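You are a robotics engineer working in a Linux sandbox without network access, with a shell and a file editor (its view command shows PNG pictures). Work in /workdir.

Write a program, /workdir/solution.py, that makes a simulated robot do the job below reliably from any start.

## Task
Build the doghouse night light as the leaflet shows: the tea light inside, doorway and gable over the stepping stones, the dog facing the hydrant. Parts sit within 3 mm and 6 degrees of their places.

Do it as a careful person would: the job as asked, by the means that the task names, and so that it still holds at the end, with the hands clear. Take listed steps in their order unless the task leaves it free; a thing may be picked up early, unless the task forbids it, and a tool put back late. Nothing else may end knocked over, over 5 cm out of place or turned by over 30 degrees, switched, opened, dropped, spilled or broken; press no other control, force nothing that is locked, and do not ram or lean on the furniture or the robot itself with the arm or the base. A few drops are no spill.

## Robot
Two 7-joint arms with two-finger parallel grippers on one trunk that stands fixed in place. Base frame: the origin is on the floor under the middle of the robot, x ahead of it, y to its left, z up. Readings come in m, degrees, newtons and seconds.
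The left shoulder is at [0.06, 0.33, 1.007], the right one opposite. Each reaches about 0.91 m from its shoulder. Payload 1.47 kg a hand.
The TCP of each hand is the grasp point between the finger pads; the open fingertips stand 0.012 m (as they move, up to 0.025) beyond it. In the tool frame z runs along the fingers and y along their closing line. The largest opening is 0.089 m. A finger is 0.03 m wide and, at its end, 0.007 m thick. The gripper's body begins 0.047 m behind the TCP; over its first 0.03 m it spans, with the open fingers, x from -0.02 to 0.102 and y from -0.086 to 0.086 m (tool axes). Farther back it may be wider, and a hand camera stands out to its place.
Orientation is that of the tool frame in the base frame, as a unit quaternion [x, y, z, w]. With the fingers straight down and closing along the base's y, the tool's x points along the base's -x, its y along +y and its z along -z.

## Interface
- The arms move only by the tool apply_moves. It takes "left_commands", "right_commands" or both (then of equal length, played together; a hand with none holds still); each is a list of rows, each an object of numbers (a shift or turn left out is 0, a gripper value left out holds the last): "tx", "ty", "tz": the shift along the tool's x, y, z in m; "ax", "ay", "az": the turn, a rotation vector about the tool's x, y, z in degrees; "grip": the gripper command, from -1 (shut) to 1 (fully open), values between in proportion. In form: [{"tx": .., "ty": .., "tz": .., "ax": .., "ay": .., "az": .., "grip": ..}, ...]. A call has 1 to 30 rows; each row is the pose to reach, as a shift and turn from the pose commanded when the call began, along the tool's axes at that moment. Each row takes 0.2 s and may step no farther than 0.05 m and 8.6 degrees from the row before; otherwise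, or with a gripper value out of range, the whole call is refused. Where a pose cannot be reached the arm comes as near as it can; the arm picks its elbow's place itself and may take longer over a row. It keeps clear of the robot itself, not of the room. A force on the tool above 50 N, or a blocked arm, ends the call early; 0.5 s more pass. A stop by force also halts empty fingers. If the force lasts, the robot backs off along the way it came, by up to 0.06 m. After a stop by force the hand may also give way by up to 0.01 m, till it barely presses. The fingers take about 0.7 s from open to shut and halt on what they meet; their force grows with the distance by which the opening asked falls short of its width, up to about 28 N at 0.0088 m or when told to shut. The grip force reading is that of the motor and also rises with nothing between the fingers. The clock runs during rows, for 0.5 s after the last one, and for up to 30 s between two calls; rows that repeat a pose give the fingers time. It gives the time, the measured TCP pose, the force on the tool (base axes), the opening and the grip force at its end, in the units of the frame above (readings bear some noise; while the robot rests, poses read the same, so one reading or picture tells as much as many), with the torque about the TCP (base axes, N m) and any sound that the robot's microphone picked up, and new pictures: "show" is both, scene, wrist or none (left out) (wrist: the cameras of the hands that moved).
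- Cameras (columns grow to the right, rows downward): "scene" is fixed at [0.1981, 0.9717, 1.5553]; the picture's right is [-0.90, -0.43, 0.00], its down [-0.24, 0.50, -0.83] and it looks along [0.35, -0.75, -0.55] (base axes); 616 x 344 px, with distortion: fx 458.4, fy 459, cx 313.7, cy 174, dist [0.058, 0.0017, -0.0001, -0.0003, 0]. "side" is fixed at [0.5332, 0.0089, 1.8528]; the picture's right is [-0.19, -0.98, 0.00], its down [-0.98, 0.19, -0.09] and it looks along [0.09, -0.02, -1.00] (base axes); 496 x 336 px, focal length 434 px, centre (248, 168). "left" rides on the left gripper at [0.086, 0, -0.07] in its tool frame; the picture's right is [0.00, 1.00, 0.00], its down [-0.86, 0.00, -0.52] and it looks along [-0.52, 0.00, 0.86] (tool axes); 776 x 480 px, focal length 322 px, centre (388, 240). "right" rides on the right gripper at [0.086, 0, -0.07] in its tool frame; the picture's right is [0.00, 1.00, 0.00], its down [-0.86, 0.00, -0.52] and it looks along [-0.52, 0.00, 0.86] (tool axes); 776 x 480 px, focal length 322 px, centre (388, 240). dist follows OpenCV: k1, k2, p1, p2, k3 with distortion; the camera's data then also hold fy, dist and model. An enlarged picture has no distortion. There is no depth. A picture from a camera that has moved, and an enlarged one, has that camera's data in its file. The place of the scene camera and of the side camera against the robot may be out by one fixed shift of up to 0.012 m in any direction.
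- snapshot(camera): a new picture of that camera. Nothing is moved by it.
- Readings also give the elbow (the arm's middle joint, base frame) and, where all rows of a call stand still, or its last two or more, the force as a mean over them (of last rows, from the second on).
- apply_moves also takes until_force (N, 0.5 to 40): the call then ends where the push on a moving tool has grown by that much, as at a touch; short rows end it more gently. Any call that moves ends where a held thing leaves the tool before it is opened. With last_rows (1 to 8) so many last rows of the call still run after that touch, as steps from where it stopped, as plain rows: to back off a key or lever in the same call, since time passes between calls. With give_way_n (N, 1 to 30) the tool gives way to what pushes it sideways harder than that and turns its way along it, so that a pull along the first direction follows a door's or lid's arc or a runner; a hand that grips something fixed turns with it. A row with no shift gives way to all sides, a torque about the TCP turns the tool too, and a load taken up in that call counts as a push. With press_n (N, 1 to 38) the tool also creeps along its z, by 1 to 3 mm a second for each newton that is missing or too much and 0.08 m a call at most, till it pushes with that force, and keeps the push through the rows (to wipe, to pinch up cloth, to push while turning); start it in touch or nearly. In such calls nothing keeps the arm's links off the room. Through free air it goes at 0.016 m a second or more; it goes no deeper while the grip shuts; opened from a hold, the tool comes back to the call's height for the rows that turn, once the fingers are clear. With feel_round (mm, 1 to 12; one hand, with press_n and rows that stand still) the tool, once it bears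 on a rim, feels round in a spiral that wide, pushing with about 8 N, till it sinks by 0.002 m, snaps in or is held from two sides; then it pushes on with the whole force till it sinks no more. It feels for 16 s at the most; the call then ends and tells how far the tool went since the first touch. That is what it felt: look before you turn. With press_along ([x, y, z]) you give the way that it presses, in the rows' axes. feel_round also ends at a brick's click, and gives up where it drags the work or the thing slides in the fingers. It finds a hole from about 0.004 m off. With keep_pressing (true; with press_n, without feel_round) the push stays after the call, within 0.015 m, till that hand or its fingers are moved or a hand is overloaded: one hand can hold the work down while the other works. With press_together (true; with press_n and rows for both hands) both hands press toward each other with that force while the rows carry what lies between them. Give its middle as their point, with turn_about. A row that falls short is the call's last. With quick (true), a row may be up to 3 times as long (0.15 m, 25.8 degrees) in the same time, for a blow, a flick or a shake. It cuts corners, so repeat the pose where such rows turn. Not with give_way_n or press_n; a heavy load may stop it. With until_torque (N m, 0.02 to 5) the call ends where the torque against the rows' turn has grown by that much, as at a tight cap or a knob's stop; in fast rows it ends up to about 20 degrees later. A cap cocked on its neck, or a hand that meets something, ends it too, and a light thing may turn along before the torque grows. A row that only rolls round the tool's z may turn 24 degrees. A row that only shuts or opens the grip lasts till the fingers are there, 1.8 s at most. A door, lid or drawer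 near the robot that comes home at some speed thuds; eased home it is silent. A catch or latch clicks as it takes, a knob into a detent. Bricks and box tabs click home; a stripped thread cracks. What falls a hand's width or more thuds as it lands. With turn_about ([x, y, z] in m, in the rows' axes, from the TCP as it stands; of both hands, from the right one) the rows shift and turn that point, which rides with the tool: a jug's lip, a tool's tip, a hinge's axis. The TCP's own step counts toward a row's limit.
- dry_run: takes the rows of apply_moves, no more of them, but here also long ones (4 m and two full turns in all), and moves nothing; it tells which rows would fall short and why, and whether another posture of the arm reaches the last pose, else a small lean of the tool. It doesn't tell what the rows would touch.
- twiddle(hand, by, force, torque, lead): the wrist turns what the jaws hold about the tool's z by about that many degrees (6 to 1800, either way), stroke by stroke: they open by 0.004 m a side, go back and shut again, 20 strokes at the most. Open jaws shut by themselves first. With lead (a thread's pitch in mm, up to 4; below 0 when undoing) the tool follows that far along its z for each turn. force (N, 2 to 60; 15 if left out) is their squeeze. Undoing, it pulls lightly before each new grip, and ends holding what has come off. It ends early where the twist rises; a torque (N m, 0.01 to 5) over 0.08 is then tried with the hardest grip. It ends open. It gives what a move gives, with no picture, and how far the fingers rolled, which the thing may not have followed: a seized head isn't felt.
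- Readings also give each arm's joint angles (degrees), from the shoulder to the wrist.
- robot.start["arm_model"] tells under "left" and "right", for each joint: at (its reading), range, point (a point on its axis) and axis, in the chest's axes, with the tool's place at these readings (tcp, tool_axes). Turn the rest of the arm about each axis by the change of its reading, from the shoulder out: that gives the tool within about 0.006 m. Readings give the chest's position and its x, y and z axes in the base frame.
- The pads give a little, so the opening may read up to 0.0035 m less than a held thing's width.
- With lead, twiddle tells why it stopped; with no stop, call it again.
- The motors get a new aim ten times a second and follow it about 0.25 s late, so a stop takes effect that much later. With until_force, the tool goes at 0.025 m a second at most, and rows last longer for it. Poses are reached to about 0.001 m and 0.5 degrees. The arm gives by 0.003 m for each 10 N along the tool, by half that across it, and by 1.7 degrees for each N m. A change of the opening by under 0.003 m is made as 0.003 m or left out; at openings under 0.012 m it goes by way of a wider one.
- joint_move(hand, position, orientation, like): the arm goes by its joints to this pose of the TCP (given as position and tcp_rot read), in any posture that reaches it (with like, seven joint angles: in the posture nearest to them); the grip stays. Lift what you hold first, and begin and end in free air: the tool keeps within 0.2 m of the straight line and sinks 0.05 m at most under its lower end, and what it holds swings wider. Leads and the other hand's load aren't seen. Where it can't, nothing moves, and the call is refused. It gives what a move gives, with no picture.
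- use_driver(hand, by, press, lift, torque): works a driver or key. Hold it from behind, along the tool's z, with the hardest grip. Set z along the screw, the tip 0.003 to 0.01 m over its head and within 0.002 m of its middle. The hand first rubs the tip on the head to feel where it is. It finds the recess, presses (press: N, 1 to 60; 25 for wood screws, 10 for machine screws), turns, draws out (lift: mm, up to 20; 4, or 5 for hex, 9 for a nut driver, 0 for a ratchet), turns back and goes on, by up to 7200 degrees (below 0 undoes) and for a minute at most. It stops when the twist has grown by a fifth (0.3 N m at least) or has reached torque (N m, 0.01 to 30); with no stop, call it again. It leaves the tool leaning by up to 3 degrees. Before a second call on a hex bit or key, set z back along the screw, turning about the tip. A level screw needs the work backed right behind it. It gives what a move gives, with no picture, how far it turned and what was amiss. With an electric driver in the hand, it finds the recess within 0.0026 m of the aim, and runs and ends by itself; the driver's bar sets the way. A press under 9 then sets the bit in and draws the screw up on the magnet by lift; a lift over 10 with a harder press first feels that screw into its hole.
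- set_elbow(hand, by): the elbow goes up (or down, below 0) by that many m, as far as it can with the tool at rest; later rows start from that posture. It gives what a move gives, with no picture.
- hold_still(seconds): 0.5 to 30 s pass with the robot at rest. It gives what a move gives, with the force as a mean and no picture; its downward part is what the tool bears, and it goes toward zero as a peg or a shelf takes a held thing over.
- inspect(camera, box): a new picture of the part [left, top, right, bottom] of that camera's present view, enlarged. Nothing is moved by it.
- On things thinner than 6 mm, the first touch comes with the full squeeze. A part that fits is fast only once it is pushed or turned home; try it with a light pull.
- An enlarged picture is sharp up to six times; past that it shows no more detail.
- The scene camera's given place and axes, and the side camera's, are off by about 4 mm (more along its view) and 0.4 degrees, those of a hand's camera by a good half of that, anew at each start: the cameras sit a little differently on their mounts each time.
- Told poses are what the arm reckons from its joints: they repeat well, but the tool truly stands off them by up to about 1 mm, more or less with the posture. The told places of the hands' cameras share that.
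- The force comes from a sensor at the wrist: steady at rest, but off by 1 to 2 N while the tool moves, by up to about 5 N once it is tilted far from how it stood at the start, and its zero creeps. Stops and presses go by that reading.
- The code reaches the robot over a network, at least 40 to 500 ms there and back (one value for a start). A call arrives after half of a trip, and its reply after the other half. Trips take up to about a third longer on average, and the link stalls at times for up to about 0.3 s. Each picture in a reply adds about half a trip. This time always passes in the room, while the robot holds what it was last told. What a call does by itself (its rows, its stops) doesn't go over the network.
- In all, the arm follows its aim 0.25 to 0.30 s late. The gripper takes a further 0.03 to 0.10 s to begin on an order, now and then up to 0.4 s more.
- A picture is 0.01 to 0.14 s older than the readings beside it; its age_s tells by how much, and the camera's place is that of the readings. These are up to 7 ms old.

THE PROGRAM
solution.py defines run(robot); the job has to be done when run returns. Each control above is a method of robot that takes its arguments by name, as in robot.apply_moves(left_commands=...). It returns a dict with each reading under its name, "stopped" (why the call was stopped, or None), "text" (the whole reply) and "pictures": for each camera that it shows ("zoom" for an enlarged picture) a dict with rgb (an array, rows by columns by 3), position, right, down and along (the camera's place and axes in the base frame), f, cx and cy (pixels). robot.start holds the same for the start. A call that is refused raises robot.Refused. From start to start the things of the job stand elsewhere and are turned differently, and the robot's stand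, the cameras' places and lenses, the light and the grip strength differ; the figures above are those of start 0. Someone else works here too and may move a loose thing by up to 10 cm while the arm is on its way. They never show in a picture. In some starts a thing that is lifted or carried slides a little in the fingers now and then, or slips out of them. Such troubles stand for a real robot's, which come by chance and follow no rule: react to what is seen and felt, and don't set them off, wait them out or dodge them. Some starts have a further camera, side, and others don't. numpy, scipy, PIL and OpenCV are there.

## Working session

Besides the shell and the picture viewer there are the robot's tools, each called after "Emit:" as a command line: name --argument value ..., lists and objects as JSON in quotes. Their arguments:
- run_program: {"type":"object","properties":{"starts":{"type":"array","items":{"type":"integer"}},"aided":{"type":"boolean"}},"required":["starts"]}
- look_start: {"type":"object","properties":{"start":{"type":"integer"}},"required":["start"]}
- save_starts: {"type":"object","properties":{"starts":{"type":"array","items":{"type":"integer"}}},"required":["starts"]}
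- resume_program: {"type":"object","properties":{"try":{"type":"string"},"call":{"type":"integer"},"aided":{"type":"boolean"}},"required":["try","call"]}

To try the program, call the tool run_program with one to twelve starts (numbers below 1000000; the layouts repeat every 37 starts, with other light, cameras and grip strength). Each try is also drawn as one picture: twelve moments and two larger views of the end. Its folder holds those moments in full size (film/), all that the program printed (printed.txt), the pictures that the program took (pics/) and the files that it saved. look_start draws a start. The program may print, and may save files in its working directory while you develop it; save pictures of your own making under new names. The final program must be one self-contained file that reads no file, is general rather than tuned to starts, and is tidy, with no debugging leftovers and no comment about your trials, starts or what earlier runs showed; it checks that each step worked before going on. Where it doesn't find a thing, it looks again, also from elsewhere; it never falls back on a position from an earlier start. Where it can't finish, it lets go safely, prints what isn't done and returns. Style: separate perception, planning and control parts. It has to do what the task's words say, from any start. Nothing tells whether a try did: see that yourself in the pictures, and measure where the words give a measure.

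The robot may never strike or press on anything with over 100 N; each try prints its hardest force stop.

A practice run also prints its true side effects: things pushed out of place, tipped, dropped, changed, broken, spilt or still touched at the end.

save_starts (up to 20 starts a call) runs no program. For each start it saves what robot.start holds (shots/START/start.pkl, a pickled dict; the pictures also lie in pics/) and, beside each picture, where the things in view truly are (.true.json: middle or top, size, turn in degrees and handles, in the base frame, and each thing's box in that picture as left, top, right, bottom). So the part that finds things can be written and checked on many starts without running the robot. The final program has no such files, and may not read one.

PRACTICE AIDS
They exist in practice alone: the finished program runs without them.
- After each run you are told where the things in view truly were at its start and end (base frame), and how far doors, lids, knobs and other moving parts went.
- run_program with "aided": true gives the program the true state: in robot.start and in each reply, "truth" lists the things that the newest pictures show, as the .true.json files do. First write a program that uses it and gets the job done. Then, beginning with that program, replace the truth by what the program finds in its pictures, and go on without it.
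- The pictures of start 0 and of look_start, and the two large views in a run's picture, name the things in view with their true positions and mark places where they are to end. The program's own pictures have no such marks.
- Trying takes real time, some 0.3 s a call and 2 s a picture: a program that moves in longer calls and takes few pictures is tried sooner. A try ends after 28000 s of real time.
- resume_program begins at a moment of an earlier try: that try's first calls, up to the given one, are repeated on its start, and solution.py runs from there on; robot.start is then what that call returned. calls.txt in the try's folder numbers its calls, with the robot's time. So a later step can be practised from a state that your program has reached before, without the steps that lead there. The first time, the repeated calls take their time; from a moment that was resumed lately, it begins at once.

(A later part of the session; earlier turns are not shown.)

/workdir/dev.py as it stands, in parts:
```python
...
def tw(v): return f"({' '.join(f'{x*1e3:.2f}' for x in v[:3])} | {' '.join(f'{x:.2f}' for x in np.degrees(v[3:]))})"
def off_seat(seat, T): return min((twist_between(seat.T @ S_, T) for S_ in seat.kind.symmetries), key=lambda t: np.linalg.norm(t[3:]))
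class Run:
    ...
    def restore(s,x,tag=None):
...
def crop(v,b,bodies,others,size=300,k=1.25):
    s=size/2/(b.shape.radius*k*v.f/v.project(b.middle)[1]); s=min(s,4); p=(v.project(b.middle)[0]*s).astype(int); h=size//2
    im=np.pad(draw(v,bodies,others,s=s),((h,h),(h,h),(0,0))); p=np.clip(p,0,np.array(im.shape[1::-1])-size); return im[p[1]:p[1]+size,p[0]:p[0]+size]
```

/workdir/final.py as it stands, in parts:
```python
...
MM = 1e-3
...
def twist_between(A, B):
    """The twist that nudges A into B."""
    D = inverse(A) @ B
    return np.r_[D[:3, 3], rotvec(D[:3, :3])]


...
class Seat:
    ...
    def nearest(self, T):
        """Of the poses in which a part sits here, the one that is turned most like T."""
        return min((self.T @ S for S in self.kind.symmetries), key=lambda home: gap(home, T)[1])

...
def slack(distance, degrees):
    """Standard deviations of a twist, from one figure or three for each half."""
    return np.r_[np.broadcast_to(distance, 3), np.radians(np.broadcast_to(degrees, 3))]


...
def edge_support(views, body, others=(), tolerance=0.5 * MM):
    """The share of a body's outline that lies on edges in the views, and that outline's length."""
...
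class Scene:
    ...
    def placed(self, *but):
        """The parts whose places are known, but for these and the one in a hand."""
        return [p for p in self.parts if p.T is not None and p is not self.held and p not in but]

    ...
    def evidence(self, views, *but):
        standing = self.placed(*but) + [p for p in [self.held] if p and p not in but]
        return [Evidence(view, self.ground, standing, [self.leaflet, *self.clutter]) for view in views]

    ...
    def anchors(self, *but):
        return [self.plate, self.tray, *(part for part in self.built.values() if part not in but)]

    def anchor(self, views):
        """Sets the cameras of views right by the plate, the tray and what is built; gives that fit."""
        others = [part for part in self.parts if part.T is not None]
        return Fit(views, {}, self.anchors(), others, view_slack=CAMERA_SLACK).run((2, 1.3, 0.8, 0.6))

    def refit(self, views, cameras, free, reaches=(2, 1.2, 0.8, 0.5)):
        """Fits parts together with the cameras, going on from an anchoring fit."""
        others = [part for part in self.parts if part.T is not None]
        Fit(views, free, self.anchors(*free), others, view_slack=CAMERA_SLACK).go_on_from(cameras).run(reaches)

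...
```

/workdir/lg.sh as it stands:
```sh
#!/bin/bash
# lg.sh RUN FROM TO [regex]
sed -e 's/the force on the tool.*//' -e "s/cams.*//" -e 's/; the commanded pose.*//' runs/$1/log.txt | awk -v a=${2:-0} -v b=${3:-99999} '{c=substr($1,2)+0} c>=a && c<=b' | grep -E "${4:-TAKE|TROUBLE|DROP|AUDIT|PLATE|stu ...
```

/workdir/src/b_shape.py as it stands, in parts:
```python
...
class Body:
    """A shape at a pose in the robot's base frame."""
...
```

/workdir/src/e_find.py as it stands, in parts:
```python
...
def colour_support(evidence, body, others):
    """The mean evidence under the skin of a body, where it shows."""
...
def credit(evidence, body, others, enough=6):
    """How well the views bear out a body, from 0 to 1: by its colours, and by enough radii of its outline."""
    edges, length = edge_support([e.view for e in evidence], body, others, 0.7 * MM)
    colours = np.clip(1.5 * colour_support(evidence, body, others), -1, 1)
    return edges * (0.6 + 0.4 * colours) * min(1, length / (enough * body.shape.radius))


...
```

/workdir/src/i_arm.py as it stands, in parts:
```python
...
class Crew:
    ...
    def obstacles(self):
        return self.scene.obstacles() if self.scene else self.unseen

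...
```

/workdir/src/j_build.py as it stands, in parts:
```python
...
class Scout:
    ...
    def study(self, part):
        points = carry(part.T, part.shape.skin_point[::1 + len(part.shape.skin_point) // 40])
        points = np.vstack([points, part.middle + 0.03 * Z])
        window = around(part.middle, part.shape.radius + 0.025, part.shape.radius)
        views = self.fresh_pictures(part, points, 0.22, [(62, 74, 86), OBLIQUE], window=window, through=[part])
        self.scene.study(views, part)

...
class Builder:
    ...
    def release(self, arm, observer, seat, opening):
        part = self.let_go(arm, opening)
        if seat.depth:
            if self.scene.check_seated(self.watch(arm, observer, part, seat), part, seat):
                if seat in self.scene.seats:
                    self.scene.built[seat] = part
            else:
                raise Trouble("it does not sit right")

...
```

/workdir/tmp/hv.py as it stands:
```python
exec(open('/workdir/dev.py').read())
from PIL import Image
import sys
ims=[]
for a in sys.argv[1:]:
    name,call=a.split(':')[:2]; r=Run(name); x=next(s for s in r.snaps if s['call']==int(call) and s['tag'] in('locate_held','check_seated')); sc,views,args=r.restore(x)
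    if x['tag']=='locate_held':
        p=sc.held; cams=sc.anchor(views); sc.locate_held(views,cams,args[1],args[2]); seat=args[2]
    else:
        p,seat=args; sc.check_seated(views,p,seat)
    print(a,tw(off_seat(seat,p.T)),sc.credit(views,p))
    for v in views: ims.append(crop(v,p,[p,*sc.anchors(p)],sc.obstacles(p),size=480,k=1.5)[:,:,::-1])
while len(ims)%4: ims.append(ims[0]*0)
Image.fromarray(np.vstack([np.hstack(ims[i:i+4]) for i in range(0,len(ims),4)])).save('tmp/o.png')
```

Emit:
run_program --starts '[63,64,69,70,71,72,73,54]'

```text
start 63: the program ran to its end; ended at 1246 s after 476 calls; force stops 0; side effects: none; picture: runs/018_start63/film.png
truly, at the start (base frame, m): house post middle [0.695, -0.14, 0.794], turned -90.0 degrees; house post middle [0.695, -0.19, 0.794], turned -90.0 degrees; house post middle [0.695, -0.24, 0.794], turned -90.0 degrees; house post middle [0.695, -0.29, 0.794], turned -90.0 degrees; fence post middle [0.494, -0.314, 0.776], turned -127.0 degrees; fence post middle [0.79, -0.37, 0.765], turned -40.0 degrees; window wall middle [0.69, 0.205, 0.785], turned -90.0 degrees; window wall middle [0.69, 0.3, 0.785], turned -90.0 degrees; window wall middle [0.69, 0.395, 0.785], turned -90.0 degrees; doorway wall middle [0.605, 0.205, 0.785], turned -90.0 degrees; picket fence middle [0.605, 0.3, 0.77], turned -90.0 degrees; picket fence middle [0.605, 0.395, 0.77], turned -90.0 degrees; picket fence middle [0.515, 0.205, 0.77], turned -90.0 degrees; wooden dog middle [0.449, 0.066, 0.775], turned 12.0 degrees; bone sign middle [0.515, 0.395, 0.772], turned -90.0 degrees; doghouse roof middle [0.528, -0.168, 0.781], turned 101.0 degrees
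truly, at the end (base frame, m): house post middle [0.635, 0.095, 0.797], turned -90.0 degrees; house post middle [0.56, 0.095, 0.797], turned -91.0 degrees; house post middle [0.635, 0.02, 0.797], turned -91.0 degrees; house post middle [0.56, 0.02, 0.797], turned -90.0 degrees; fence post middle [0.56, -0.055, 0.782], turned -90.0 degrees; fence post middle [0.635, -0.055, 0.782], turned 0.0 degrees; window wall middle [0.636, 0.058, 0.803], turned -90.0 degrees; window wall middle [0.598, 0.095, 0.803], turned -180.0 degrees; window wall middle [0.598, 0.02, 0.804], turned -180.0 degrees; doorway wall middle [0.56, 0.057, 0.803], turned -90.0 degrees; picket fence middle [0.56, -0.018, 0.788], turned -90.0 degrees; picket fence middle [0.598, -0.056, 0.788], turned -180.0 degrees; picket fence middle [0.635, -0.017, 0.788], turned -91.0 degrees; wooden dog middle [0.525, -0.008, 0.784], turned -90.0 degrees; bone sign middle [0.598, 0.057, 0.894], turned -90.0 degrees; doghouse roof middle [0.598, 0.057, 0.86], turned 90.0 degrees
Setback: the right arm was stopped on its way: stopped in row 17 (right hand): the held thing left the tool; the commanded pose is now the measured one
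Setback: it does not sit right
The doghouse is built.
robot time 1246s, 476 calls

start 64: the program ran to its end; ended at 1156 s after 462 calls; force stops 0; side effects: none; picture: runs/018_start64/film.png
truly, at the start (base frame, m): house post middle [0.745, -0.19, 0.794], turned -90.0 degrees; house post middle [0.745, -0.24, 0.794], turned -90.0 degrees; house post middle [0.745, -0.29, 0.794], turned -90.0 degrees; house post middle [0.745, -0.34, 0.794], turned -90.0 degrees; fence post middle [0.582, -0.321, 0.776], turned 90.0 degrees; fence post middle [0.574, -0.407, 0.776], turned 80.0 degrees; window wall middle [0.74, 0.155, 0.785], turned -90.0 degrees; window wall middle [0.74, 0.25, 0.785], turned -90.0 degrees; window wall middle [0.74, 0.345, 0.785], turned -90.0 degrees; doorway wall middle [0.655, 0.155, 0.785], turned -90.0 degrees; picket fence middle [0.655, 0.25, 0.77], turned -90.0 degrees; picket fence middle [0.655, 0.345, 0.77], turned -90.0 degrees; picket fence middle [0.565, 0.155, 0.77], turned -90.0 degrees; wooden dog middle [0.741, 0.403, 0.775], turned 2.0 degrees; bone sign middle [0.565, 0.345, 0.772], turned -90.0 degrees; doghouse roof middle [0.629, -0.234, 0.781], turned -78.0 degrees
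truly, at the end (base frame, m): house post middle [0.685, 0.045, 0.797], turned -90.0 degrees; house post middle [0.61, 0.045, 0.797], turned -90.0 degrees; house post middle [0.686, -0.03, 0.797], turned -90.0 degrees; house post middle [0.61, -0.03, 0.797], turned -90.0 degrees; fence post middle [0.685, -0.105, 0.782], turned 90.0 degrees; fence post middle [0.61, -0.105, 0.782], turned 90.0 degrees; window wall middle [0.686, 0.008, 0.804], turned -89.0 degrees; window wall middle [0.648, 0.045, 0.803], turned 0.0 degrees; window wall middle [0.647, -0.03, 0.804], turned -180.0 degrees; doorway wall middle [0.609, 0.007, 0.804], turned -90.0 degrees; picket fence middle [0.61, -0.068, 0.788], turned -89.0 degrees; picket fence middle [0.648, -0.106, 0.788], turned -180.0 degrees; picket fence middle [0.685, -0.067, 0.788], turned -91.0 degrees; wooden dog middle [0.575, -0.058, 0.784], turned -90.0 degrees; bone sign middle [0.646, 0.007, 0.894], turned -91.0 degrees; doghouse roof middle [0.646, 0.007, 0.86], turned -91.0 degrees
Setback: no room for the fingers with this hold
The doghouse is built.
robot time 1156s, 462 calls

start 69: the program ran to its end; ended at 1180 s after 436 calls; force stops 0; side effects: none; picture: runs/018_start69/film.png
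truly, at the start (base frame, m): house post middle [0.695, -0.14, 0.794], turned -90.0 degrees; house post middle [0.695, -0.19, 0.794], turned -90.0 degrees; house post middle [0.695, -0.24, 0.794], turned -90.0 degrees; house post middle [0.695, -0.29, 0.794], turned -90.0 degrees; fence post middle [0.535, -0.409, 0.776], turned -34.0 degrees; fence post middle [0.784, -0.414, 0.765], turned -157.0 degrees; window wall middle [0.69, 0.205, 0.785], turned -90.0 degrees; window wall middle [0.69, 0.3, 0.785], turned -90.0 degrees; window wall middle [0.69, 0.395, 0.785], turned -90.0 degrees; doorway wall middle [0.605, 0.205, 0.785], turned -90.0 degrees; picket fence middle [0.605, 0.3, 0.77], turned -90.0 degrees; picket fence middle [0.605, 0.395, 0.77], turned -90.0 degrees; picket fence middle [0.515, 0.205, 0.77], turned -90.0 degrees; wooden dog middle [0.65, 0.488, 0.764], turned 130.0 degrees; bone sign middle [0.515, 0.395, 0.772], turned -90.0 degrees; doghouse roof middle [0.468, -0.202, 0.781], turned 105.0 degrees
truly, at the end (base frame, m): house post middle [0.635, 0.095, 0.797], turned -91.0 degrees; house post middle [0.56, 0.095, 0.797], turned -91.0 degrees; house post middle [0.635, 0.02, 0.797], turned -91.0 degrees; house post middle [0.56, 0.02, 0.797], turned -90.0 degrees; fence post middle [0.56, -0.055, 0.782], turned 0.0 degrees; fence post middle [0.635, -0.055, 0.782], turned -89.0 degrees; window wall middle [0.635, 0.058, 0.803], turned -90.0 degrees; window wall middle [0.597, 0.095, 0.803], turned -180.0 degrees; window wall middle [0.597, 0.02, 0.803], turned 180.0 degrees; doorway wall middle [0.56, 0.058, 0.803], turned -90.0 degrees; picket fence middle [0.559, -0.017, 0.788], turned -90.0 degrees; picket fence middle [0.597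, -0.055, 0.788], turned 179.0 degrees; picket fence middle [0.635, -0.018, 0.788], turned -90.0 degrees; wooden dog middle [0.525, -0.008, 0.784], turned -90.0 degrees; bone sign middle [0.597, 0.057, 0.894], turned -91.0 degrees; doghouse roof middle [0.597, 0.057, 0.86], turned 90.0 degrees
The doghouse is built.
robot time 1180s, 436 calls

start 70: the program ran to its end; ended at 1098 s after 424 calls; force stops 0; side effects: none; picture: runs/018_start70/film.png
truly, at the start (base frame, m): house post middle [0.695, -0.19, 0.794], turned -90.0 degrees; house post middle [0.695, -0.24, 0.794], turned -90.0 degrees; house post middle [0.695, -0.29, 0.794], turned -90.0 degrees; house post middle [0.695, -0.34, 0.794], turned -90.0 degrees; fence post middle [0.594, -0.251, 0.776], turned -179.0 degrees; fence post middle [0.566, -0.401, 0.776], turned 122.0 degrees; window wall middle [0.69, 0.155, 0.785], turned -90.0 degrees; window wall middle [0.69, 0.25, 0.785], turned -90.0 degrees; window wall middle [0.69, 0.345, 0.785], turned -90.0 degrees; doorway wall middle [0.605, 0.155, 0.785], turned -90.0 degrees; picket fence middle [0.605, 0.25, 0.77], turned -90.0 degrees; picket fence middle [0.605, 0.345, 0.77], turned -90.0 degrees; picket fence middle [0.515, 0.155, 0.77], turned -90.0 degrees; wooden dog middle [0.42, 0.142, 0.764], turned -13.0 degrees; bone sign middle [0.515, 0.345, 0.772], turned -90.0 degrees; doghouse roof middle [0.497, -0.22, 0.781], turned -154.0 degrees
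truly, at the end (base frame, m): house post middle [0.636, 0.045, 0.797], turned -90.0 degrees; house post middle [0.56, 0.045, 0.797], turned -90.0 degrees; house post middle [0.635, -0.03, 0.797], turned -90.0 degrees; house post middle [0.56, -0.03, 0.797], turned -91.0 degrees; fence post middle [0.635, -0.105, 0.782], turned -180.0 degrees; fence post middle [0.56, -0.105, 0.782], turned 180.0 degrees; window wall middle [0.636, 0.007, 0.803], turned -90.0 degrees; window wall middle [0.598, 0.044, 0.803], turned 0.0 degrees; window wall middle [0.598, -0.031, 0.803], turned 180.0 degrees; doorway wall middle [0.561, 0.008, 0.803], turned -90.0 degrees; picket fence middle [0.56, -0.068, 0.788], turned -91.0 degrees; picket fence middle [0.597, -0.105, 0.788], turned 179.0 degrees; picket fence middle [0.635, -0.068, 0.788], turned -90.0 degrees; wooden dog middle [0.525, -0.058, 0.784], turned -90.0 degrees; bone sign middle [0.598, 0.006, 0.894], turned -90.0 degrees; doghouse roof middle [0.598, 0.006, 0.86], turned -90.0 degrees
The doghouse is built.
robot time 1098s, 424 calls

start 71: the program ran to its end; ended at 1235 s after 432 calls; force stops 0; side effects: none; picture: runs/018_start71/film.png
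truly, at the start (base frame, m): house post middle [0.695, -0.14, 0.794], turned -90.0 degrees; house post middle [0.695, -0.19, 0.794], turned -90.0 degrees; house post middle [0.695, -0.24, 0.794], turned -90.0 degrees; house post middle [0.695, -0.29, 0.794], turned -90.0 degrees; fence post middle [0.559, -0.323, 0.776], turned -34.0 degrees; fence post middle [0.771, -0.407, 0.765], turned -166.0 degrees; window wall middle [0.69, 0.205, 0.785], turned -90.0 degrees; window wall middle [0.69, 0.3, 0.785], turned -90.0 degrees; window wall middle [0.69, 0.395, 0.785], turned -90.0 degrees; doorway wall middle [0.605, 0.205, 0.785], turned -90.0 degrees; picket fence middle [0.605, 0.3, 0.77], turned -90.0 degrees; picket fence middle [0.605, 0.395, 0.77], turned -90.0 degrees; picket fence middle [0.515, 0.205, 0.77], turned -90.0 degrees; wooden dog middle [0.448, 0.229, 0.775], turned 75.0 degrees; bone sign middle [0.515, 0.395, 0.772], turned -90.0 degrees; doghouse roof middle [0.513, -0.194, 0.781], turned -115.0 degrees
truly, at the end (base frame, m): house post middle [0.635, 0.095, 0.797], turned -89.0 degrees; house post middle [0.56, 0.095, 0.797], turned 1.0 degrees; house post middle [0.635, 0.02, 0.797], turned -90.0 degrees; house post middle [0.56, 0.02, 0.797], turned -90.0 degrees; fence post middle [0.635, -0.055, 0.782], turned 0.0 degrees; fence post middle [0.56, -0.055, 0.782], turned -90.0 degrees; window wall middle [0.635, 0.057, 0.803], turned -90.0 degrees; window wall middle [0.597, 0.095, 0.803], turned 180.0 degrees; window wall middle [0.598, 0.02, 0.803], turned -180.0 degrees; doorway wall middle [0.56, 0.057, 0.803], turned -90.0 degrees; picket fence middle [0.636, -0.017, 0.788], turned -90.0 degrees; picket fence middle [0.598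, -0.055, 0.788], turned -180.0 degrees; picket fence middle [0.56, -0.018, 0.788], turned -90.0 degrees; wooden dog middle [0.525, -0.008, 0.784], turned -90.0 degrees; bone sign middle [0.598, 0.056, 0.894], turned -90.0 degrees; doghouse roof middle [0.598, 0.057, 0.86], turned -90.0 degrees
The doghouse is built.
robot time 1235s, 432 calls

start 72: the program ran to its end; ended at 1271 s after 453 calls; force stops 0; side effects: none; picture: runs/018_start72/film.png
truly, at the start (base frame, m): house post middle [0.695, -0.14, 0.794], turned -90.0 degrees; house post middle [0.695, -0.19, 0.794], turned -90.0 degrees; house post middle [0.695, -0.24, 0.794], turned -90.0 degrees; house post middle [0.695, -0.29, 0.794], turned -90.0 degrees; fence post middle [0.783, -0.381, 0.765], turned 63.0 degrees; fence post middle [0.651, -0.202, 0.776], turned -21.0 degrees; window wall middle [0.69, 0.205, 0.785], turned -90.0 degrees; window wall middle [0.69, 0.3, 0.785], turned -90.0 degrees; window wall middle [0.69, 0.395, 0.785], turned -90.0 degrees; doorway wall middle [0.605, 0.205, 0.785], turned -90.0 degrees; picket fence middle [0.605, 0.3, 0.77], turned -90.0 degrees; picket fence middle [0.605, 0.395, 0.77], turned -90.0 degrees; picket fence middle [0.515, 0.205, 0.77], turned -90.0 degrees; wooden dog middle [0.789, 0.365, 0.764], turned 145.0 degrees; bone sign middle [0.515, 0.395, 0.772], turned -90.0 degrees; doghouse roof middle [0.485, -0.188, 0.781], turned -147.0 degrees
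truly, at the end (base frame, m): house post middle [0.635, 0.095, 0.797], turned -89.0 degrees; house post middle [0.56, 0.095, 0.797], turned -1.0 degrees; house post middle [0.635, 0.02, 0.797], turned -90.0 degrees; house post middle [0.56, 0.02, 0.797], turned -90.0 degrees; fence post middle [0.56, -0.055, 0.782], turned 90.0 degrees; fence post middle [0.635, -0.055, 0.782], turned 0.0 degrees; window wall middle [0.635, 0.057, 0.803], turned -90.0 degrees; window wall middle [0.598, 0.094, 0.803], turned -180.0 degrees; window wall middle [0.598, 0.02, 0.804], turned 180.0 degrees; doorway wall middle [0.56, 0.057, 0.803], turned -90.0 degrees; picket fence middle [0.561, -0.017, 0.788], turned -90.0 degrees; picket fence middle [0.598, -0.055, 0.788], turned 179.0 degrees; picket fence middle [0.635, -0.017, 0.788], turned -90.0 degrees; wooden dog middle [0.525, -0.008, 0.784], turned -90.0 degrees; bone sign middle [0.598, 0.056, 0.894], turned -90.0 degrees; doghouse roof middle [0.598, 0.056, 0.86], turned -90.0 degrees
Setback: stopped in row 9 (left hand): the held thing left the tool; the commanded pose is now the measured one
The doghouse is built.
robot time 1271s, 453 calls

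start 73: the program ran to its end; ended at 1243 s after 473 calls; force stops 0; side effects: none; picture: runs/018_start73/film.png
truly, at the start (base frame, m): house post middle [0.695, -0.04, 0.794], turned -90.0 degrees; house post middle [0.695, -0.09, 0.794], turned -90.0 degrees; house post middle [0.695, -0.14, 0.794], turned -90.0 degrees; house post middle [0.695, -0.19, 0.794], turned -90.0 degrees; fence post middle [0.77, -0.055, 0.765], turned 108.0 degrees; fence post middle [0.495, -0.266, 0.776], turned 77.0 degrees; window wall middle [0.69, 0.305, 0.785], turned -90.0 degrees; window wall middle [0.69, 0.4, 0.785], turned -90.0 degrees; window wall middle [0.69, 0.495, 0.785], turned -90.0 degrees; doorway wall middle [0.605, 0.305, 0.785], turned -90.0 degrees; picket fence middle [0.605, 0.4, 0.77], turned -90.0 degrees; picket fence middle [0.605, 0.495, 0.77], turned -90.0 degrees; picket fence middle [0.515, 0.305, 0.77], turned -90.0 degrees; wooden dog middle [0.547, 0.355, 0.775], turned 87.0 degrees; bone sign middle [0.515, 0.495, 0.772], turned -90.0 degrees; doghouse roof middle [0.514, -0.11, 0.781], turned 100.0 degrees
truly, at the end (base frame, m): house post middle [0.635, 0.195, 0.797], turned -89.0 degrees; house post middle [0.56, 0.195, 0.797], turned -90.0 degrees; house post middle [0.635, 0.12, 0.797], turned -90.0 degrees; house post middle [0.56, 0.12, 0.797], turned 0.0 degrees; fence post middle [0.56, 0.045, 0.782], turned 90.0 degrees; fence post middle [0.635, 0.045, 0.782], turned 90.0 degrees; window wall middle [0.636, 0.157, 0.803], turned -90.0 degrees; window wall middle [0.598, 0.195, 0.803], turned 180.0 degrees; window wall middle [0.598, 0.12, 0.803], turned 180.0 degrees; doorway wall middle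 [0.561, 0.158, 0.803], turned -90.0 degrees; picket fence middle [0.561, 0.083, 0.788], turned -90.0 degrees; picket fence middle [0.598, 0.045, 0.788], turned 179.0 degrees; picket fence middle [0.636, 0.082, 0.788], turned -90.0 degrees; wooden dog middle [0.525, 0.092, 0.784], turned -90.0 degrees; bone sign middle [0.599, 0.157, 0.894], turned -89.0 degrees; doghouse roof middle [0.599, 0.157, 0.86], turned 90.0 degrees
Setback: stopped in row 11 (left hand): the arm was blocked (arm near the other arm); the commanded pose is now the measured one
The doghouse is built.
robot time 1242s, 473 calls

start 54: the program ran to its end; ended at 1083 s after 427 calls; force stops 0; side effects: none; picture: runs/018_start54/film.png
truly, at the start (base frame, m): house post middle [0.695, -0.14, 0.794], turned -90.0 degrees; house post middle [0.695, -0.19, 0.794], turned -90.0 degrees; house post middle [0.695, -0.24, 0.794], turned -90.0 degrees; house post middle [0.695, -0.29, 0.794], turned -90.0 degrees; fence post middle [0.58, -0.201, 0.776], turned -103.0 degrees; fence post middle [0.76, -0.316, 0.765], turned -113.0 degrees; window wall middle [0.69, 0.205, 0.785], turned -90.0 degrees; window wall middle [0.69, 0.3, 0.785], turned -90.0 degrees; window wall middle [0.69, 0.395, 0.785], turned -90.0 degrees; doorway wall middle [0.605, 0.205, 0.785], turned -90.0 degrees; picket fence middle [0.605, 0.3, 0.77], turned -90.0 degrees; picket fence middle [0.605, 0.395, 0.77], turned -90.0 degrees; picket fence middle [0.515, 0.205, 0.77], turned -90.0 degrees; wooden dog middle [0.79, 0.288, 0.764], turned -98.0 degrees; bone sign middle [0.515, 0.395, 0.772], turned -90.0 degrees; doghouse roof middle [0.487, -0.205, 0.781], turned -102.0 degrees
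truly, at the end (base frame, m): house post middle [0.635, 0.095, 0.797], turned -87.0 degrees; house post middle [0.56, 0.095, 0.797], turned -90.0 degrees; house post middle [0.635, 0.02, 0.797], turned -92.0 degrees; house post middle [0.56, 0.02, 0.797], turned -91.0 degrees; fence post middle [0.56, -0.055, 0.782], turned -90.0 degrees; fence post middle [0.635, -0.055, 0.782], turned -89.0 degrees; window wall middle [0.635, 0.057, 0.803], turned -90.0 degrees; window wall middle [0.597, 0.095, 0.803], turned 179.0 degrees; window wall middle [0.597, 0.02, 0.803], turned 180.0 degrees; doorway wall middle [0.56, 0.058, 0.803], turned -90.0 degrees; picket fence middle [0.56, -0.018, 0.788], turned -90.0 degrees; picket fence middle [0.597, -0.055, 0.788], turned 179.0 degrees; picket fence middle [0.635, -0.018, 0.788], turned -90.0 degrees; wooden dog middle [0.525, -0.008, 0.784], turned -90.0 degrees; bone sign middle [0.598, 0.056, 0.894], turned -91.0 degrees; doghouse roof middle [0.598, 0.057, 0.86], turned -90.0 degrees
The doghouse is built.
robot time 1083s, 427 calls
```

```bash
cd /workdir && for s in 73 63 64 72; do echo "=== $s"; n=$(grep -m1 TROUBLE runs/018_start$s/log.txt | sed 's/^\[\([0-9]*\).*/\1/'); W=210 ./lg.sh 018_start$s $((n-14)) $((n+45)) '.' | grep -v 'review\|confirm\|cmd.*open'; done
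```

```text
=== 73
[306 813s]    cmd left 10 {'until_force': 5.0} False F [-0.8  0.2  0.9] stopped in row 10 (left hand): 
[310 817s]   seated True arm said (-0.18 -1.00 0.55 | 0.24 0.18 0.05) seen (-0.16 -1.38 -0.06 | -1.32 0.34 -0.05) credit 0.62
[310 817s] TAKE picket fence left at [5, 340, -1] w5 lean 0/0 cost 3.7 skew 0 -> seat [-3, -110, 0]
[311 823s]    sweep left off 1.6mm 0.3deg dq 26 [   6.   30.  -26.  102.   16.   52. -118.]
[317 837s]    sweep left off 0.6mm 0.3deg dq 32 [ 53.  36. -32.  89.  21.  61.  15.]
[317 837s]    aim None 1.2s
[317 837s]    aim None 1.2s
[318 837s]   held True d (-12.28 -2.06 -19.84 | 0.35 30.61 -3.14) credit 0.76 
[319 844s]    cmd left 17 {'until_force': 8} False F [-0.8  0.1  0.1] stopped in row 11 (left hand): the arm was blocked (arm near the other arm)
[319 844s] TROUBLE stopped in row 11 (left hand): the arm was blocked (arm near the other arm)
[319 844s] RECOVER
[319 844s] SET DOWN picket fence
[321 854s]    sweep right off 0.5mm 0.3deg dq 30 [  46.   35.   29.  106. -109.   59.   47.]
[323 854s]   held True d (-1.98 -0.10 15.32 | -1.48 -9.12 -0.91) credit 0.32 
[326 859s]   held True d (3.21 2.29 7.63 | 1.21 -21.63 3.42) credit 0.77 
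[329 864s]   held True d (-0.06 0.01 0.17 | -0.04 0.10 0.04) credit 0.87 
[331 870s]    cmd left 13 {'until_force': 5.0} False F [-0.5  0.2  0. ] stopped in row 13 (left hand): 
[335 874s]   seated True arm said (0.40 -0.37 0.04 | -0.28 0.06 -0.12) seen (0.53 -0.36 0.11 | -0.12 0.01 0.03) credit 0.84
[340 890s]    park left
[341 893s]    sweep right off 0.3mm 0.3deg dq 34 [ 49.  41.  32.  79. -69.  89.  -6.]
[342 893s] AUDIT 3 of 13 unbuilt [] 3.5s
[342 893s] search 0s []
[342 893s] TAKE picket fence left at [5, 151, -1] w5 lean 0/0 cost 3.4 skew 0 -> seat [-3, -110, 0]
[343 904s]    sweep right off 1.6mm 0.4deg dq 5 [-15. -29.  -4. 137.  -3.  58.   2.]
[343 904s]    park right
[350 922s]    sweep left off 1.6mm 0.6deg dq 17 [ 15.  33.  17.  89. -10.  60.  34.]
[351 927s]    sweep right off 2.3mm 0.5deg dq 1 [  1.  23.   0. 114.  70.  74. -48.]
[353 927s]   held True d (-0.53 0.16 0.18 | 0.08 -0.04 0.64) credit 0.73 
[355 937s]    cmd left 25 {'until_force': 5.0} False F [-0.6  0.   0.6] stopped in row 25 (left hand): 
[359 941s]   seated True arm said (0.16 -0.43 0.28 | -0.02 0.11 -0.09) seen (-0.26 0.15 -0.20 | 0.12 0.17 -0.42) credit 0.81
[362 952s]    sweep left off 0.4mm 0.4deg dq 32 [ 27.  12.  30. 113. -53.  73. -59.]
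=== 63
[114 311s]   held True d (0.77 -1.09 1.39 | 0.31 0.33 -0.43) credit 0.91 
[116 317s]    cmd right 14 {'until_force': 5.0} False F [-1.5 -0.9  4.3] None
[120 321s]   seated True arm said (0.24 0.04 0.24 | 0.02 -0.14 -0.09) seen (0.14 -0.06 0.11 | 0.03 -0.06 0.10) credit 0.91
[120 321s] TAKE house post right at [95, -295, 23] w18 lean 0/0 cost 2.8 skew 0 -> seat [35, -35, 0]
[127 339s]    cmd right 17 {} False F [0.2 0.2 2.3] stopped in row 17 (right hand): the held thing left the tool
[128 342s] TROUBLE the right arm was stopped on its way: stopped in row 17 (right hand): the held thing left the tool
[128 342s] RECOVER
[129 348s]    park right
[132 358s]    sweep right off 1.7mm 0.4deg dq 7 [  -4.   44.   -5.   70.   55.   91. -120.]
[135 362s] search 1s [('house post', ([39, -17, 9], 90, np.float64(0.82)))]
[138 376s]    park right
[140 380s] study house post 2 [39, -17, 9] tilt 90 moved 0.1 0deg credit 0.86
[143 392s]    sweep left off 0.9mm 0.4deg dq 32 [ 12. -33. -26. 136. -19.  60.  15.]
[143 392s]    park left
[146 404s]    park right
[147 410s]    sweep left off 1.8mm 0.4deg dq 19 [ 48.  14.  18. 114. -60.  70.  -4.]
[148 410s] AUDIT 3 of 3 unbuilt [] 1.1s
[148 410s] search 0s []
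[148 410s] TAKE house post right at [39, -17, 9] w18 lean 15/75 cost 25.9 skew 0 -> seat [35, -35, 0]
[149 424s]    sweep left off 1.8mm 0.3deg dq 29 [  9. -32. -24. 137. -17.  59.  14.]
[149 424s]    park left
[157 445s]    sweep right off 0.9mm 0.2deg dq 34 [ -16.   53.   36.   94.   65.   53. -133.]
[161 454s]   held True d (0.25 -0.43 0.58 | -0.60 0.40 0.03) credit 0.74 
[163 460s]    cmd right 14 {'until_force': 5.0} False F [0.1 0.  0.7] stopped in row 14 (right hand): 
[167 464s]   seated True arm said (-0.66 0.51 0.39 | 0.10 0.03 -0.36) seen (-0.25 0.27 0.10 | 0.05 0.01 -0.42) credit 0.83
[167 464s] TAKE house post right at [95, -345, 23] w18 lean 0/0 cost 3.1 skew 0 -> seat [-40, -35, 0]
[169 474s]    sweep left off 0.7mm 0.5deg dq 25 [  5. -31. -21. 137. -14.  58.  11.]
[169 474s]    park left
=== 64
[406 999s]   seated True arm said (-0.03 0.35 0.45 | -0.16 -0.02 -0.43) seen (0.34 0.68 0.12 | 1.66 -0.52 -0.44) credit 0.69
[406 999s] TAKE hydrant right at [-137, -288, 4] w21 lean 0/0 cost 8.5 skew 0 -> seat [-75, -120, 0]
[407 1007s]    sweep left off 2.2mm 0.3deg dq 25 [  5. -32. -21. 137. -15.  59.  12.]
[407 1007s]    park left
[415 1028s]    sweep right off 0.9mm 0.3deg dq 35 [ -8.  29.  35. 106. -20.  52.   6.]
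[416 1033s]    sweep left off 1.8mm 0.5deg dq 3 [ 24.  10.  -2. 119.  53.  41.  83.]
[418 1033s]   held True d (-1.93 -1.05 -0.64 | 1.68 0.88 0.38) credit 0.88 
[418 1033s] TROUBLE no room for the fingers with this hold
[418 1033s] RECOVER
[418 1033s] SET DOWN hydrant
[419 1040s]    sweep right off 0.9mm 0.4deg dq 28 [-24.  34.  27.  96. -21.  54. -18.]
[423 1048s]   held True d (0.07 0.77 0.11 | -0.14 0.62 -0.72) credit 0.85 
[425 1055s]    cmd right 13 {'until_force': 5.0} False F [-1.1  0.4  0.6] stopped in row 13 (right hand): 
[429 1058s]   seated True arm said (0.33 -0.16 0.11 | 0.02 0.23 0.12) seen (-0.12 -0.73 -0.48 | -0.13 -0.44 1.27) credit 0.77
[436 1080s] AUDIT 3 of 18 unbuilt [] 3.4s
[436 1080s] search 0s []
[436 1080s] TAKE hydrant right at [4, -358, 7] w20 lean 15/15 cost 8.3 skew 0 -> seat [-75, -120, 0]
[437 1088s]    sweep right off 0.5mm 0.7deg dq 43 [-44.  42.  44.  92. -15.  59. -90.]
[443 1100s]    sweep right off 1.6mm 0.3deg dq 48 [-29.  32.  50. 112. -15.  42. -64.]
[445 1110s]    sweep left off 1.6mm 0.4deg dq 28 [  21.    1.   27.  134.  -59.   21. -100.]
[447 1110s]   held True d (-0.50 0.11 -1.22 | 0.84 0.17 0.50) credit 0.88 
[449 1116s]    cmd right 13 {'until_force': 5.0} False F [0.  0.9 0.9] stopped in row 13 (right hand): 
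[453 1120s]   seated True arm said (0.30 0.16 0.27 | 0.16 -0.04 -0.06) seen (0.27 -0.13 0.08 | -0.09 -0.06 0.08) credit 0.80
[454 1125s]    sweep right off 0.7mm 0.3deg dq 43 [-25.  16.  45. 102.   8.  54. -14.]
[457 1134s]    park left
[458 1140s]    sweep right off 0.5mm 0.3deg dq 45 [ 20.  35.  44.  88. -56.  80. -63.]
[460 1147s]    cmd right 30 {} False F [4.3 2.8 0.3] None
[460 1147s]    sweep right off 0.8mm 0.3deg dq 41 [-34.  57.  42.  72.  24.  80. -31.]
[461 1147s] AUDIT 3 of 19 unbuilt [] 3.8s
[461 1147s] search 0s []
[461 1147s] RECOVER
[462 1156s]    sweep right off 1.8mm 0.6deg dq 24 [-44. -31.  20. 137.  14.  58. -12.]
[462 1156s]    park right
=== 72
[159 439s]   held True d (0.57 -0.54 0.10 | 0.04 0.29 0.02) credit 0.59 
[162 454s]    cmd left 10 {'until_force': 5.0} False F [ 0.3 -0.3  0.6] stopped in row 10 (left hand): 
[166 459s]   seated True arm said (0.55 -0.32 0.22 | -0.03 -0.12 0.15) seen (-0.04 -0.68 0.23 | -0.37 0.11 -0.04) credit 0.88
[166 459s] TAKE window wall left at [90, 245, 14] w5 lean 0/0 cost 2.7 skew 0 -> seat [-2, 40, 0]
[167 465s]    sweep left off 1.5mm 0.6deg dq 5 [ 6. 38. -5. 80.  3. 63. 91.]
[172 475s]    cmd left 10 {'until_force': 15} False F [ 0.3 -0.6 -0.1] stopped in row 9 (left hand): the held thing left the tool
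[172 475s] TROUBLE stopped in row 9 (left hand): the held thing left the tool
[172 475s] RECOVER
[178 491s] search 1s [('window wall', ([90, 245, 14], 0, np.float64(0.91)))]
[179 499s]    sweep left off 1.6mm 0.5deg dq 11 [ -9. -30.  -9. 138.  -7.  57.   6.]
[179 499s]    park left
[180 503s]    sweep right off 0.7mm 0.1deg dq 29 [ 36.  54.  26.  67. -67.  42.  42.]
[182 512s]    park right
[183 517s]    sweep left off 1.5mm 0.4deg dq 4 [ -4.  14.  -2. 121.  51.  32.  92.]
[184 517s] study window wall 2 [90, 245, 14] tilt 180 moved 0.3 0deg credit 0.94
[187 532s]    sweep left off 1.0mm 0.3deg dq 28 [ 40.  15.  26. 114. -62.  72.  -3.]
[189 537s]    sweep right off 2.4mm 0.5deg dq 12 [-8. 34. 13. 86. 42. 79.  9.]
[190 537s] AUDIT 3 of 6 unbuilt [] 1.8s
[190 537s] search 0s []
[190 537s] TAKE window wall left at [90, 245, 14] w5 lean 0/0 cost 3.4 skew 0 -> seat [-2, 40, 0]
[193 550s]    sweep left off 1.8mm 0.4deg dq 3 [ 5. 36. -3. 82.  2. 62. 92.]
[201 565s]   held True d (0.79 -0.54 -0.73 | 0.32 -0.09 0.05) credit 0.55 
[204 581s]    cmd left 10 {'until_force': 5.0} False F [0.2 0.  0.4] stopped in row 10 (left hand): 
[208 585s]   seated True arm said (-0.02 -0.29 -0.22 | -0.29 0.05 -0.26) seen (-0.42 0.07 -0.11 | -0.31 -0.10 -0.48) credit 0.85
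[208 585s] TAKE window wall left at [90, 340, 14] w5 lean 0/0 cost 2.9 skew 0 -> seat [-2, -35, 0]
[209 592s]    park right
[216 612s]    sweep left off 1.9mm 0.2deg dq 17 [18. 32. 17. 80. -9. 69. 36.]
[217 617s]    cmd right 18 {} False F [ 1.9  1.4 -3.6] None
```

View /workdir/runs/018_start63/film.png

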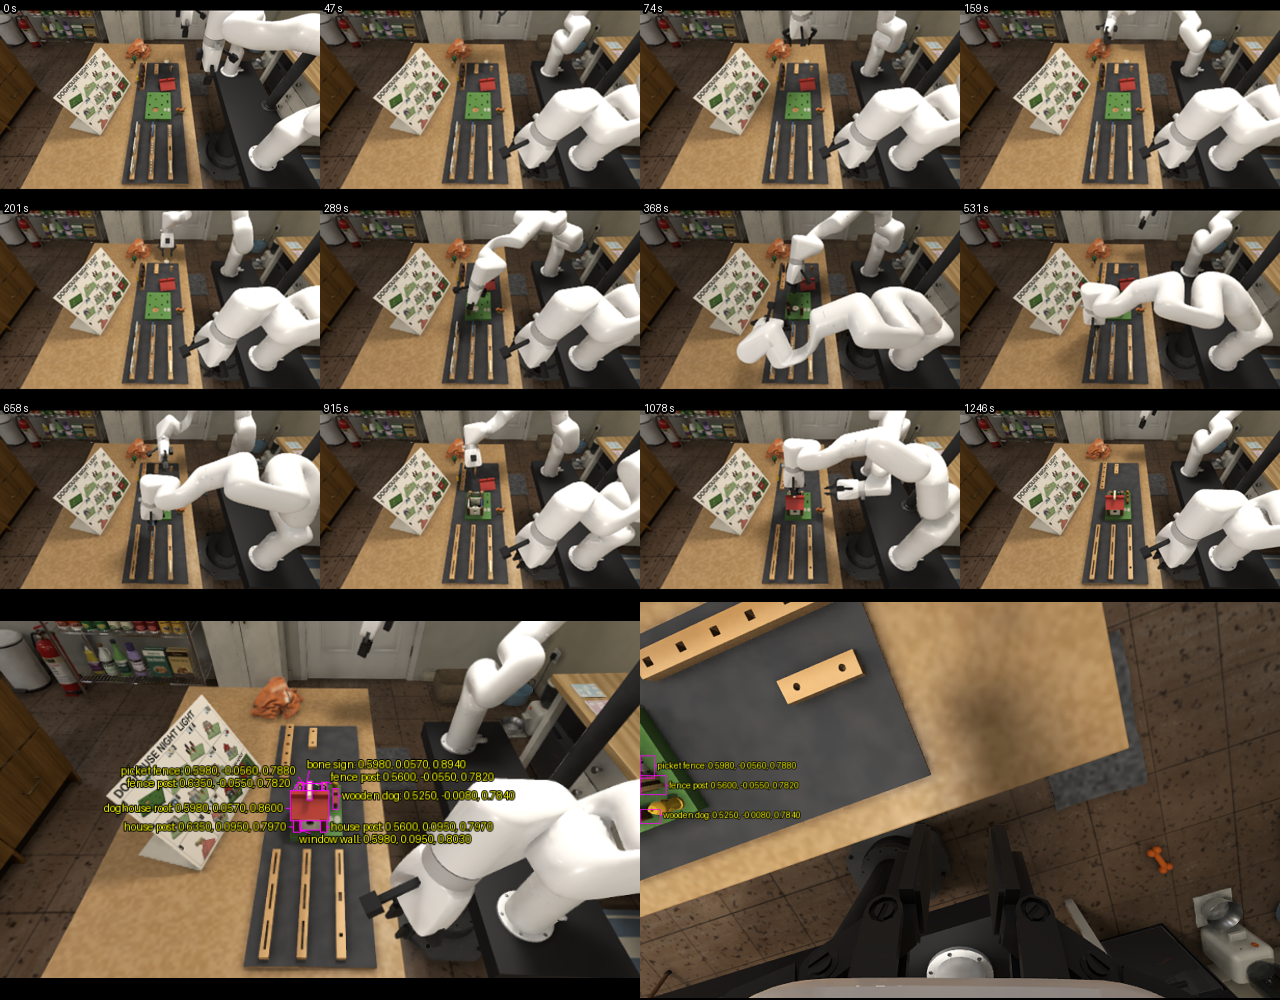

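```bash
cd /workdir && n=$(grep 'does not sit' runs/018_start63/log.txt | sed 's/^\[\([0-9]*\).*/\1/'); W=230 ./lg.sh 018_start63 $((n-16)) $((n+30)) '.' | grep -v 'sweep\|park'; echo; grep -h "seated True" runs/018_start*/log.txt runs/017_start*/log.txt | sed 's/.*seen (//; s/) credit//; s/|//' | awk '{d=sqrt($1*$1+$2*$2+$3*$3); a=sqrt($4*$4+$5*$5+$6*$6); print d, a, $7}' | sort -n | tail -8
```

```text
[330 864s]   review [('picket fence', '(-0.07 0.02 -0.11 | 0.04 -0.01 0.00) 0.92')] cam (-0.71 -0.53 -0.29 | 0.02 -0.08 -0.00)
[330 864s]   confirm picket fence (-0.14 0.01 -0.15 | 0.06 -0.17 -0.00)
[333 869s]    cmd left 1 {} open 4.8 gf 26.6 F [ 0.3 -0.1  0.3] None
[339 887s]   held True d (-1.10 1.21 -2.51 | 0.14 0.46 0.03) credit 0.68 
[341 896s]    cmd left 25 {'until_force': 5.0} False F [-0.3  0.3  0.3] stopped in row 25 (left hand): 
[342 897s]    cmd left 1 {} open 18.7 gf 0.1 F [-0.5  0.2 -0.2] None
[345 900s]   seated False arm said (0.13 -0.03 0.10 | 0.05 -0.21 0.39) seen (-2.14 -1.25 -3.03 | -1.70 0.73 0.55) credit 0.37
[345 900s] TROUBLE it does not sit right
[345 900s] RECOVER
[350 915s] study picket fence 2 LOST
[357 936s] search 29s [('picket fence', ([-2, -110, 17], 0, np.float64(0.52)))]
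[362 983s] study picket fence 2 [-2, -110, 17] tilt 0 moved 0.1 1deg credit 0.69
[368 1000s] AUDIT 3 of 14 unbuilt [] 3.7s
[368 1000s] search 0s []
[368 1000s] TAKE roof left at [-72, -223, 10] w16 lean 0/0 cost 3.2 skew 0 -> seat [-3, 2, 66]
[370 1010s]    cmd left 1 {} open 29.9 gf 0.1 F [-0.1 -0.4 -0.1] None
[372 1014s]   review [('roof', '(0.00 0.01 0.00 | 0.01 -0.01 0.00) 0.89')] cam (0.16 -0.43 -0.49 | -0.03 -0.02 0.01)
[372 1014s]   confirm roof (0.08 0.19 -0.01 | 0.08 -0.24 0.05)
[375 1019s]    cmd left 1 {} open 16.0 gf 27.6 F [-0.8 -0.3 -0.2] None

1.12517 0.480625 0.95
1.16349 0.532353 0.94
1.22687 1.30514 0.71
1.24892 1.05565 0.83
1.28721 1.17512 0.82
1.30522 1.02947 0.73
1.38105 0.460869 0.90
1.39054 1.364 0.62
```

```bash
cd /workdir && python3 tmp/hv.py 018_start63:339 018_start63:345; cat > tmp/s63.py <<'E'
exec(open('dev.py').read())
r=Run('018_start63')
ims=[]
for call in (350,362):
    sc,vs,args=r.restore(call,'study'); p=args[0]
    print(call,tw(off_seat(sc.seats[13],p.T)))
    home=Body(p.shape,sc.seats[13].nearest(p.T))
    ims+= [crop(v,home,[home],sc.obstacles(p),380,1.3) for v in vs]
    sc.study(vs,p); print('->',p.T is not None and tw(off_seat(sc.seats[13],p.T)), 'home credit', credit(sc.evidence(vs,p),home,sc.obstacles(p)), edge_support(vs,home,sc.obstacles(p),.7*MM), colour_support(sc.evidence(vs,p),home,sc.obstacles(p)))
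cv2.imwrite('tmp/o2.png',np.hstack(ims))
E
OMP_NUM_THREADS=1 python3 tmp/s63.py
```

```text
018_start63:339 (-2.02 1.65 53.60 | 0.05 0.13 -0.18) 0.6823881713233214
018_start63:345 (-2.14 -1.25 -3.03 | -1.70 0.73 0.55) 0.37387842680451977
350 (-2.14 -1.25 -3.03 | -1.70 0.73 0.55)
-> False home credit 0.3358139486056102 (np.float64(0.4035913975346545), np.float64(0.4743929176183549)) 0.38677364721240304
362 (-0.24 0.44 -0.11 | 0.16 -0.09 0.46)
-> (-0.18 0.15 -0.07 | -0.34 -0.21 0.45) home credit 0.6666001489756316 (np.float64(0.8113744351119848), np.float64(0.4251210069102474)) 0.3692818016128157
```

View /workdir/tmp/o.png

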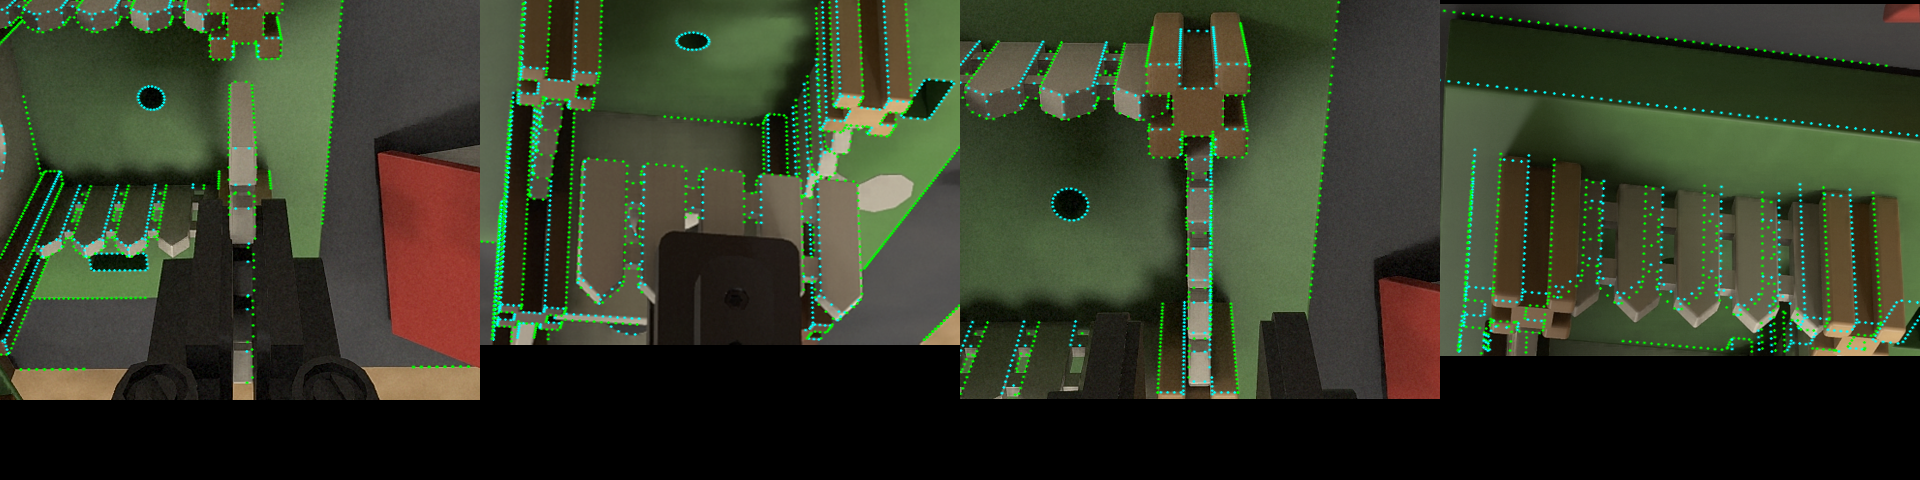

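View /workdir/tmp/o2.png

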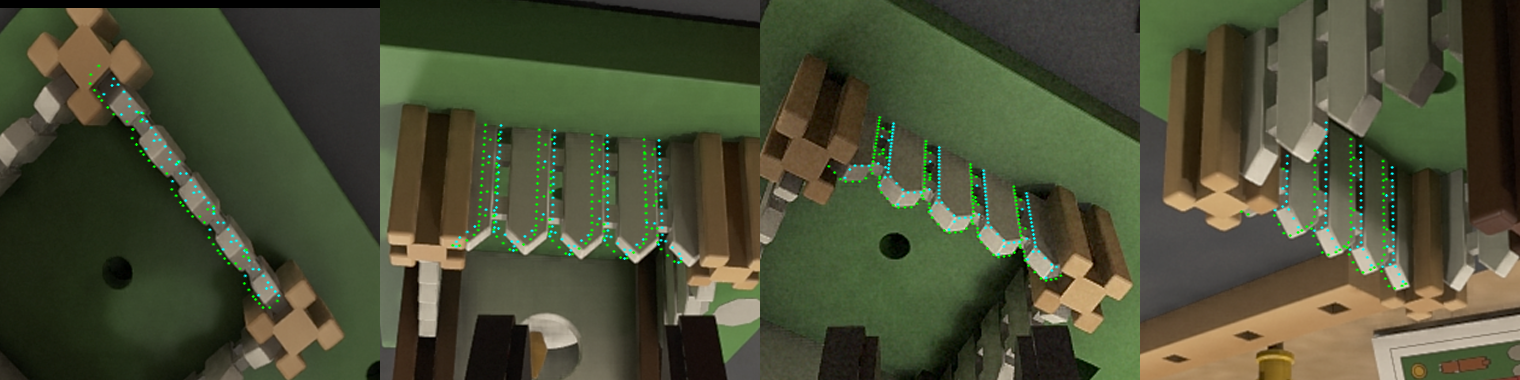

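```bash
cd /workdir && cat > tmp/s63.py <<'E'
exec(open('dev.py').read())
r=Run('018_start63')
sc,vs,(p,seat)=r.restore(345,'check_seated')
cams=sc.anchor(vs); T0=p.T; print([tw(twist_between(v.told,v.T)) for v in vs])
for re in ((3, 2, 1.2, 0.8, 0.5),(2,1.2,.8,.5),(1.2,.8,.5)):
    p.T=T0; sc.refit(vs,cams,{p:slack(1.5*MM,3)},re); print(re,tw(off_seat(seat,p.T)),sc.credit(vs,p))
sc,vs,args=r.restore(350,'study'); p=args[0]
cams=sc.anchor(vs); print([tw(twist_between(v.told,v.T)) for v in vs], [edge_support([v],sc.plate,sc.placed()) for v in vs])
home=Body(p.shape,sc.seats[13].nearest(p.T))
ims=[crop(v,home,[home,*sc.anchors()],sc.obstacles(p),600,2.2) for v in vs]
cv2.imwrite('tmp/o2.png',np.hstack(ims))
sc.refit(vs,cams,{p:slack(3*MM,6)},(3,2,1.2,.8)); print([tw(twist_between(v.told,v.T)) for v in vs],tw(off_seat(seat,p.T)))
E
OMP_NUM_THREADS=1 python3 tmp/s63.py
```

```text
['(-0.16 -0.22 -0.73 | 0.07 0.04 0.07)', '(1.88 -0.05 1.57 | 0.04 0.13 0.07)']
(3, 2, 1.2, 0.8, 0.5) (-2.14 -1.25 -3.03 | -1.70 0.73 0.55) 0.37387842680451977
(2, 1.2, 0.8, 0.5) (-2.14 -1.25 -3.04 | -1.72 0.72 0.54) 0.37395529256556126
(1.2, 0.8, 0.5) (-2.18 -0.77 -2.98 | -0.84 0.78 0.53) 0.3649277148412817
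['(-1.59 -1.22 -0.89 | 0.07 -0.14 -0.02)', '(2.18 -0.71 3.56 | 0.01 -0.47 -0.37)'] [(np.float64(0.9778081673698177), np.float64(0.4524413333571672)), (np.float64(0.4010382718185967), np.float64(0.3591247002629976))]
['(-1.59 -1.24 -0.89 | 0.07 -0.14 -0.02)', '(5.65 -1.09 2.95 | -0.15 -0.98 -0.64)'] (-4.85 1.22 -0.03 | 2.72 -0.28 0.21)
```

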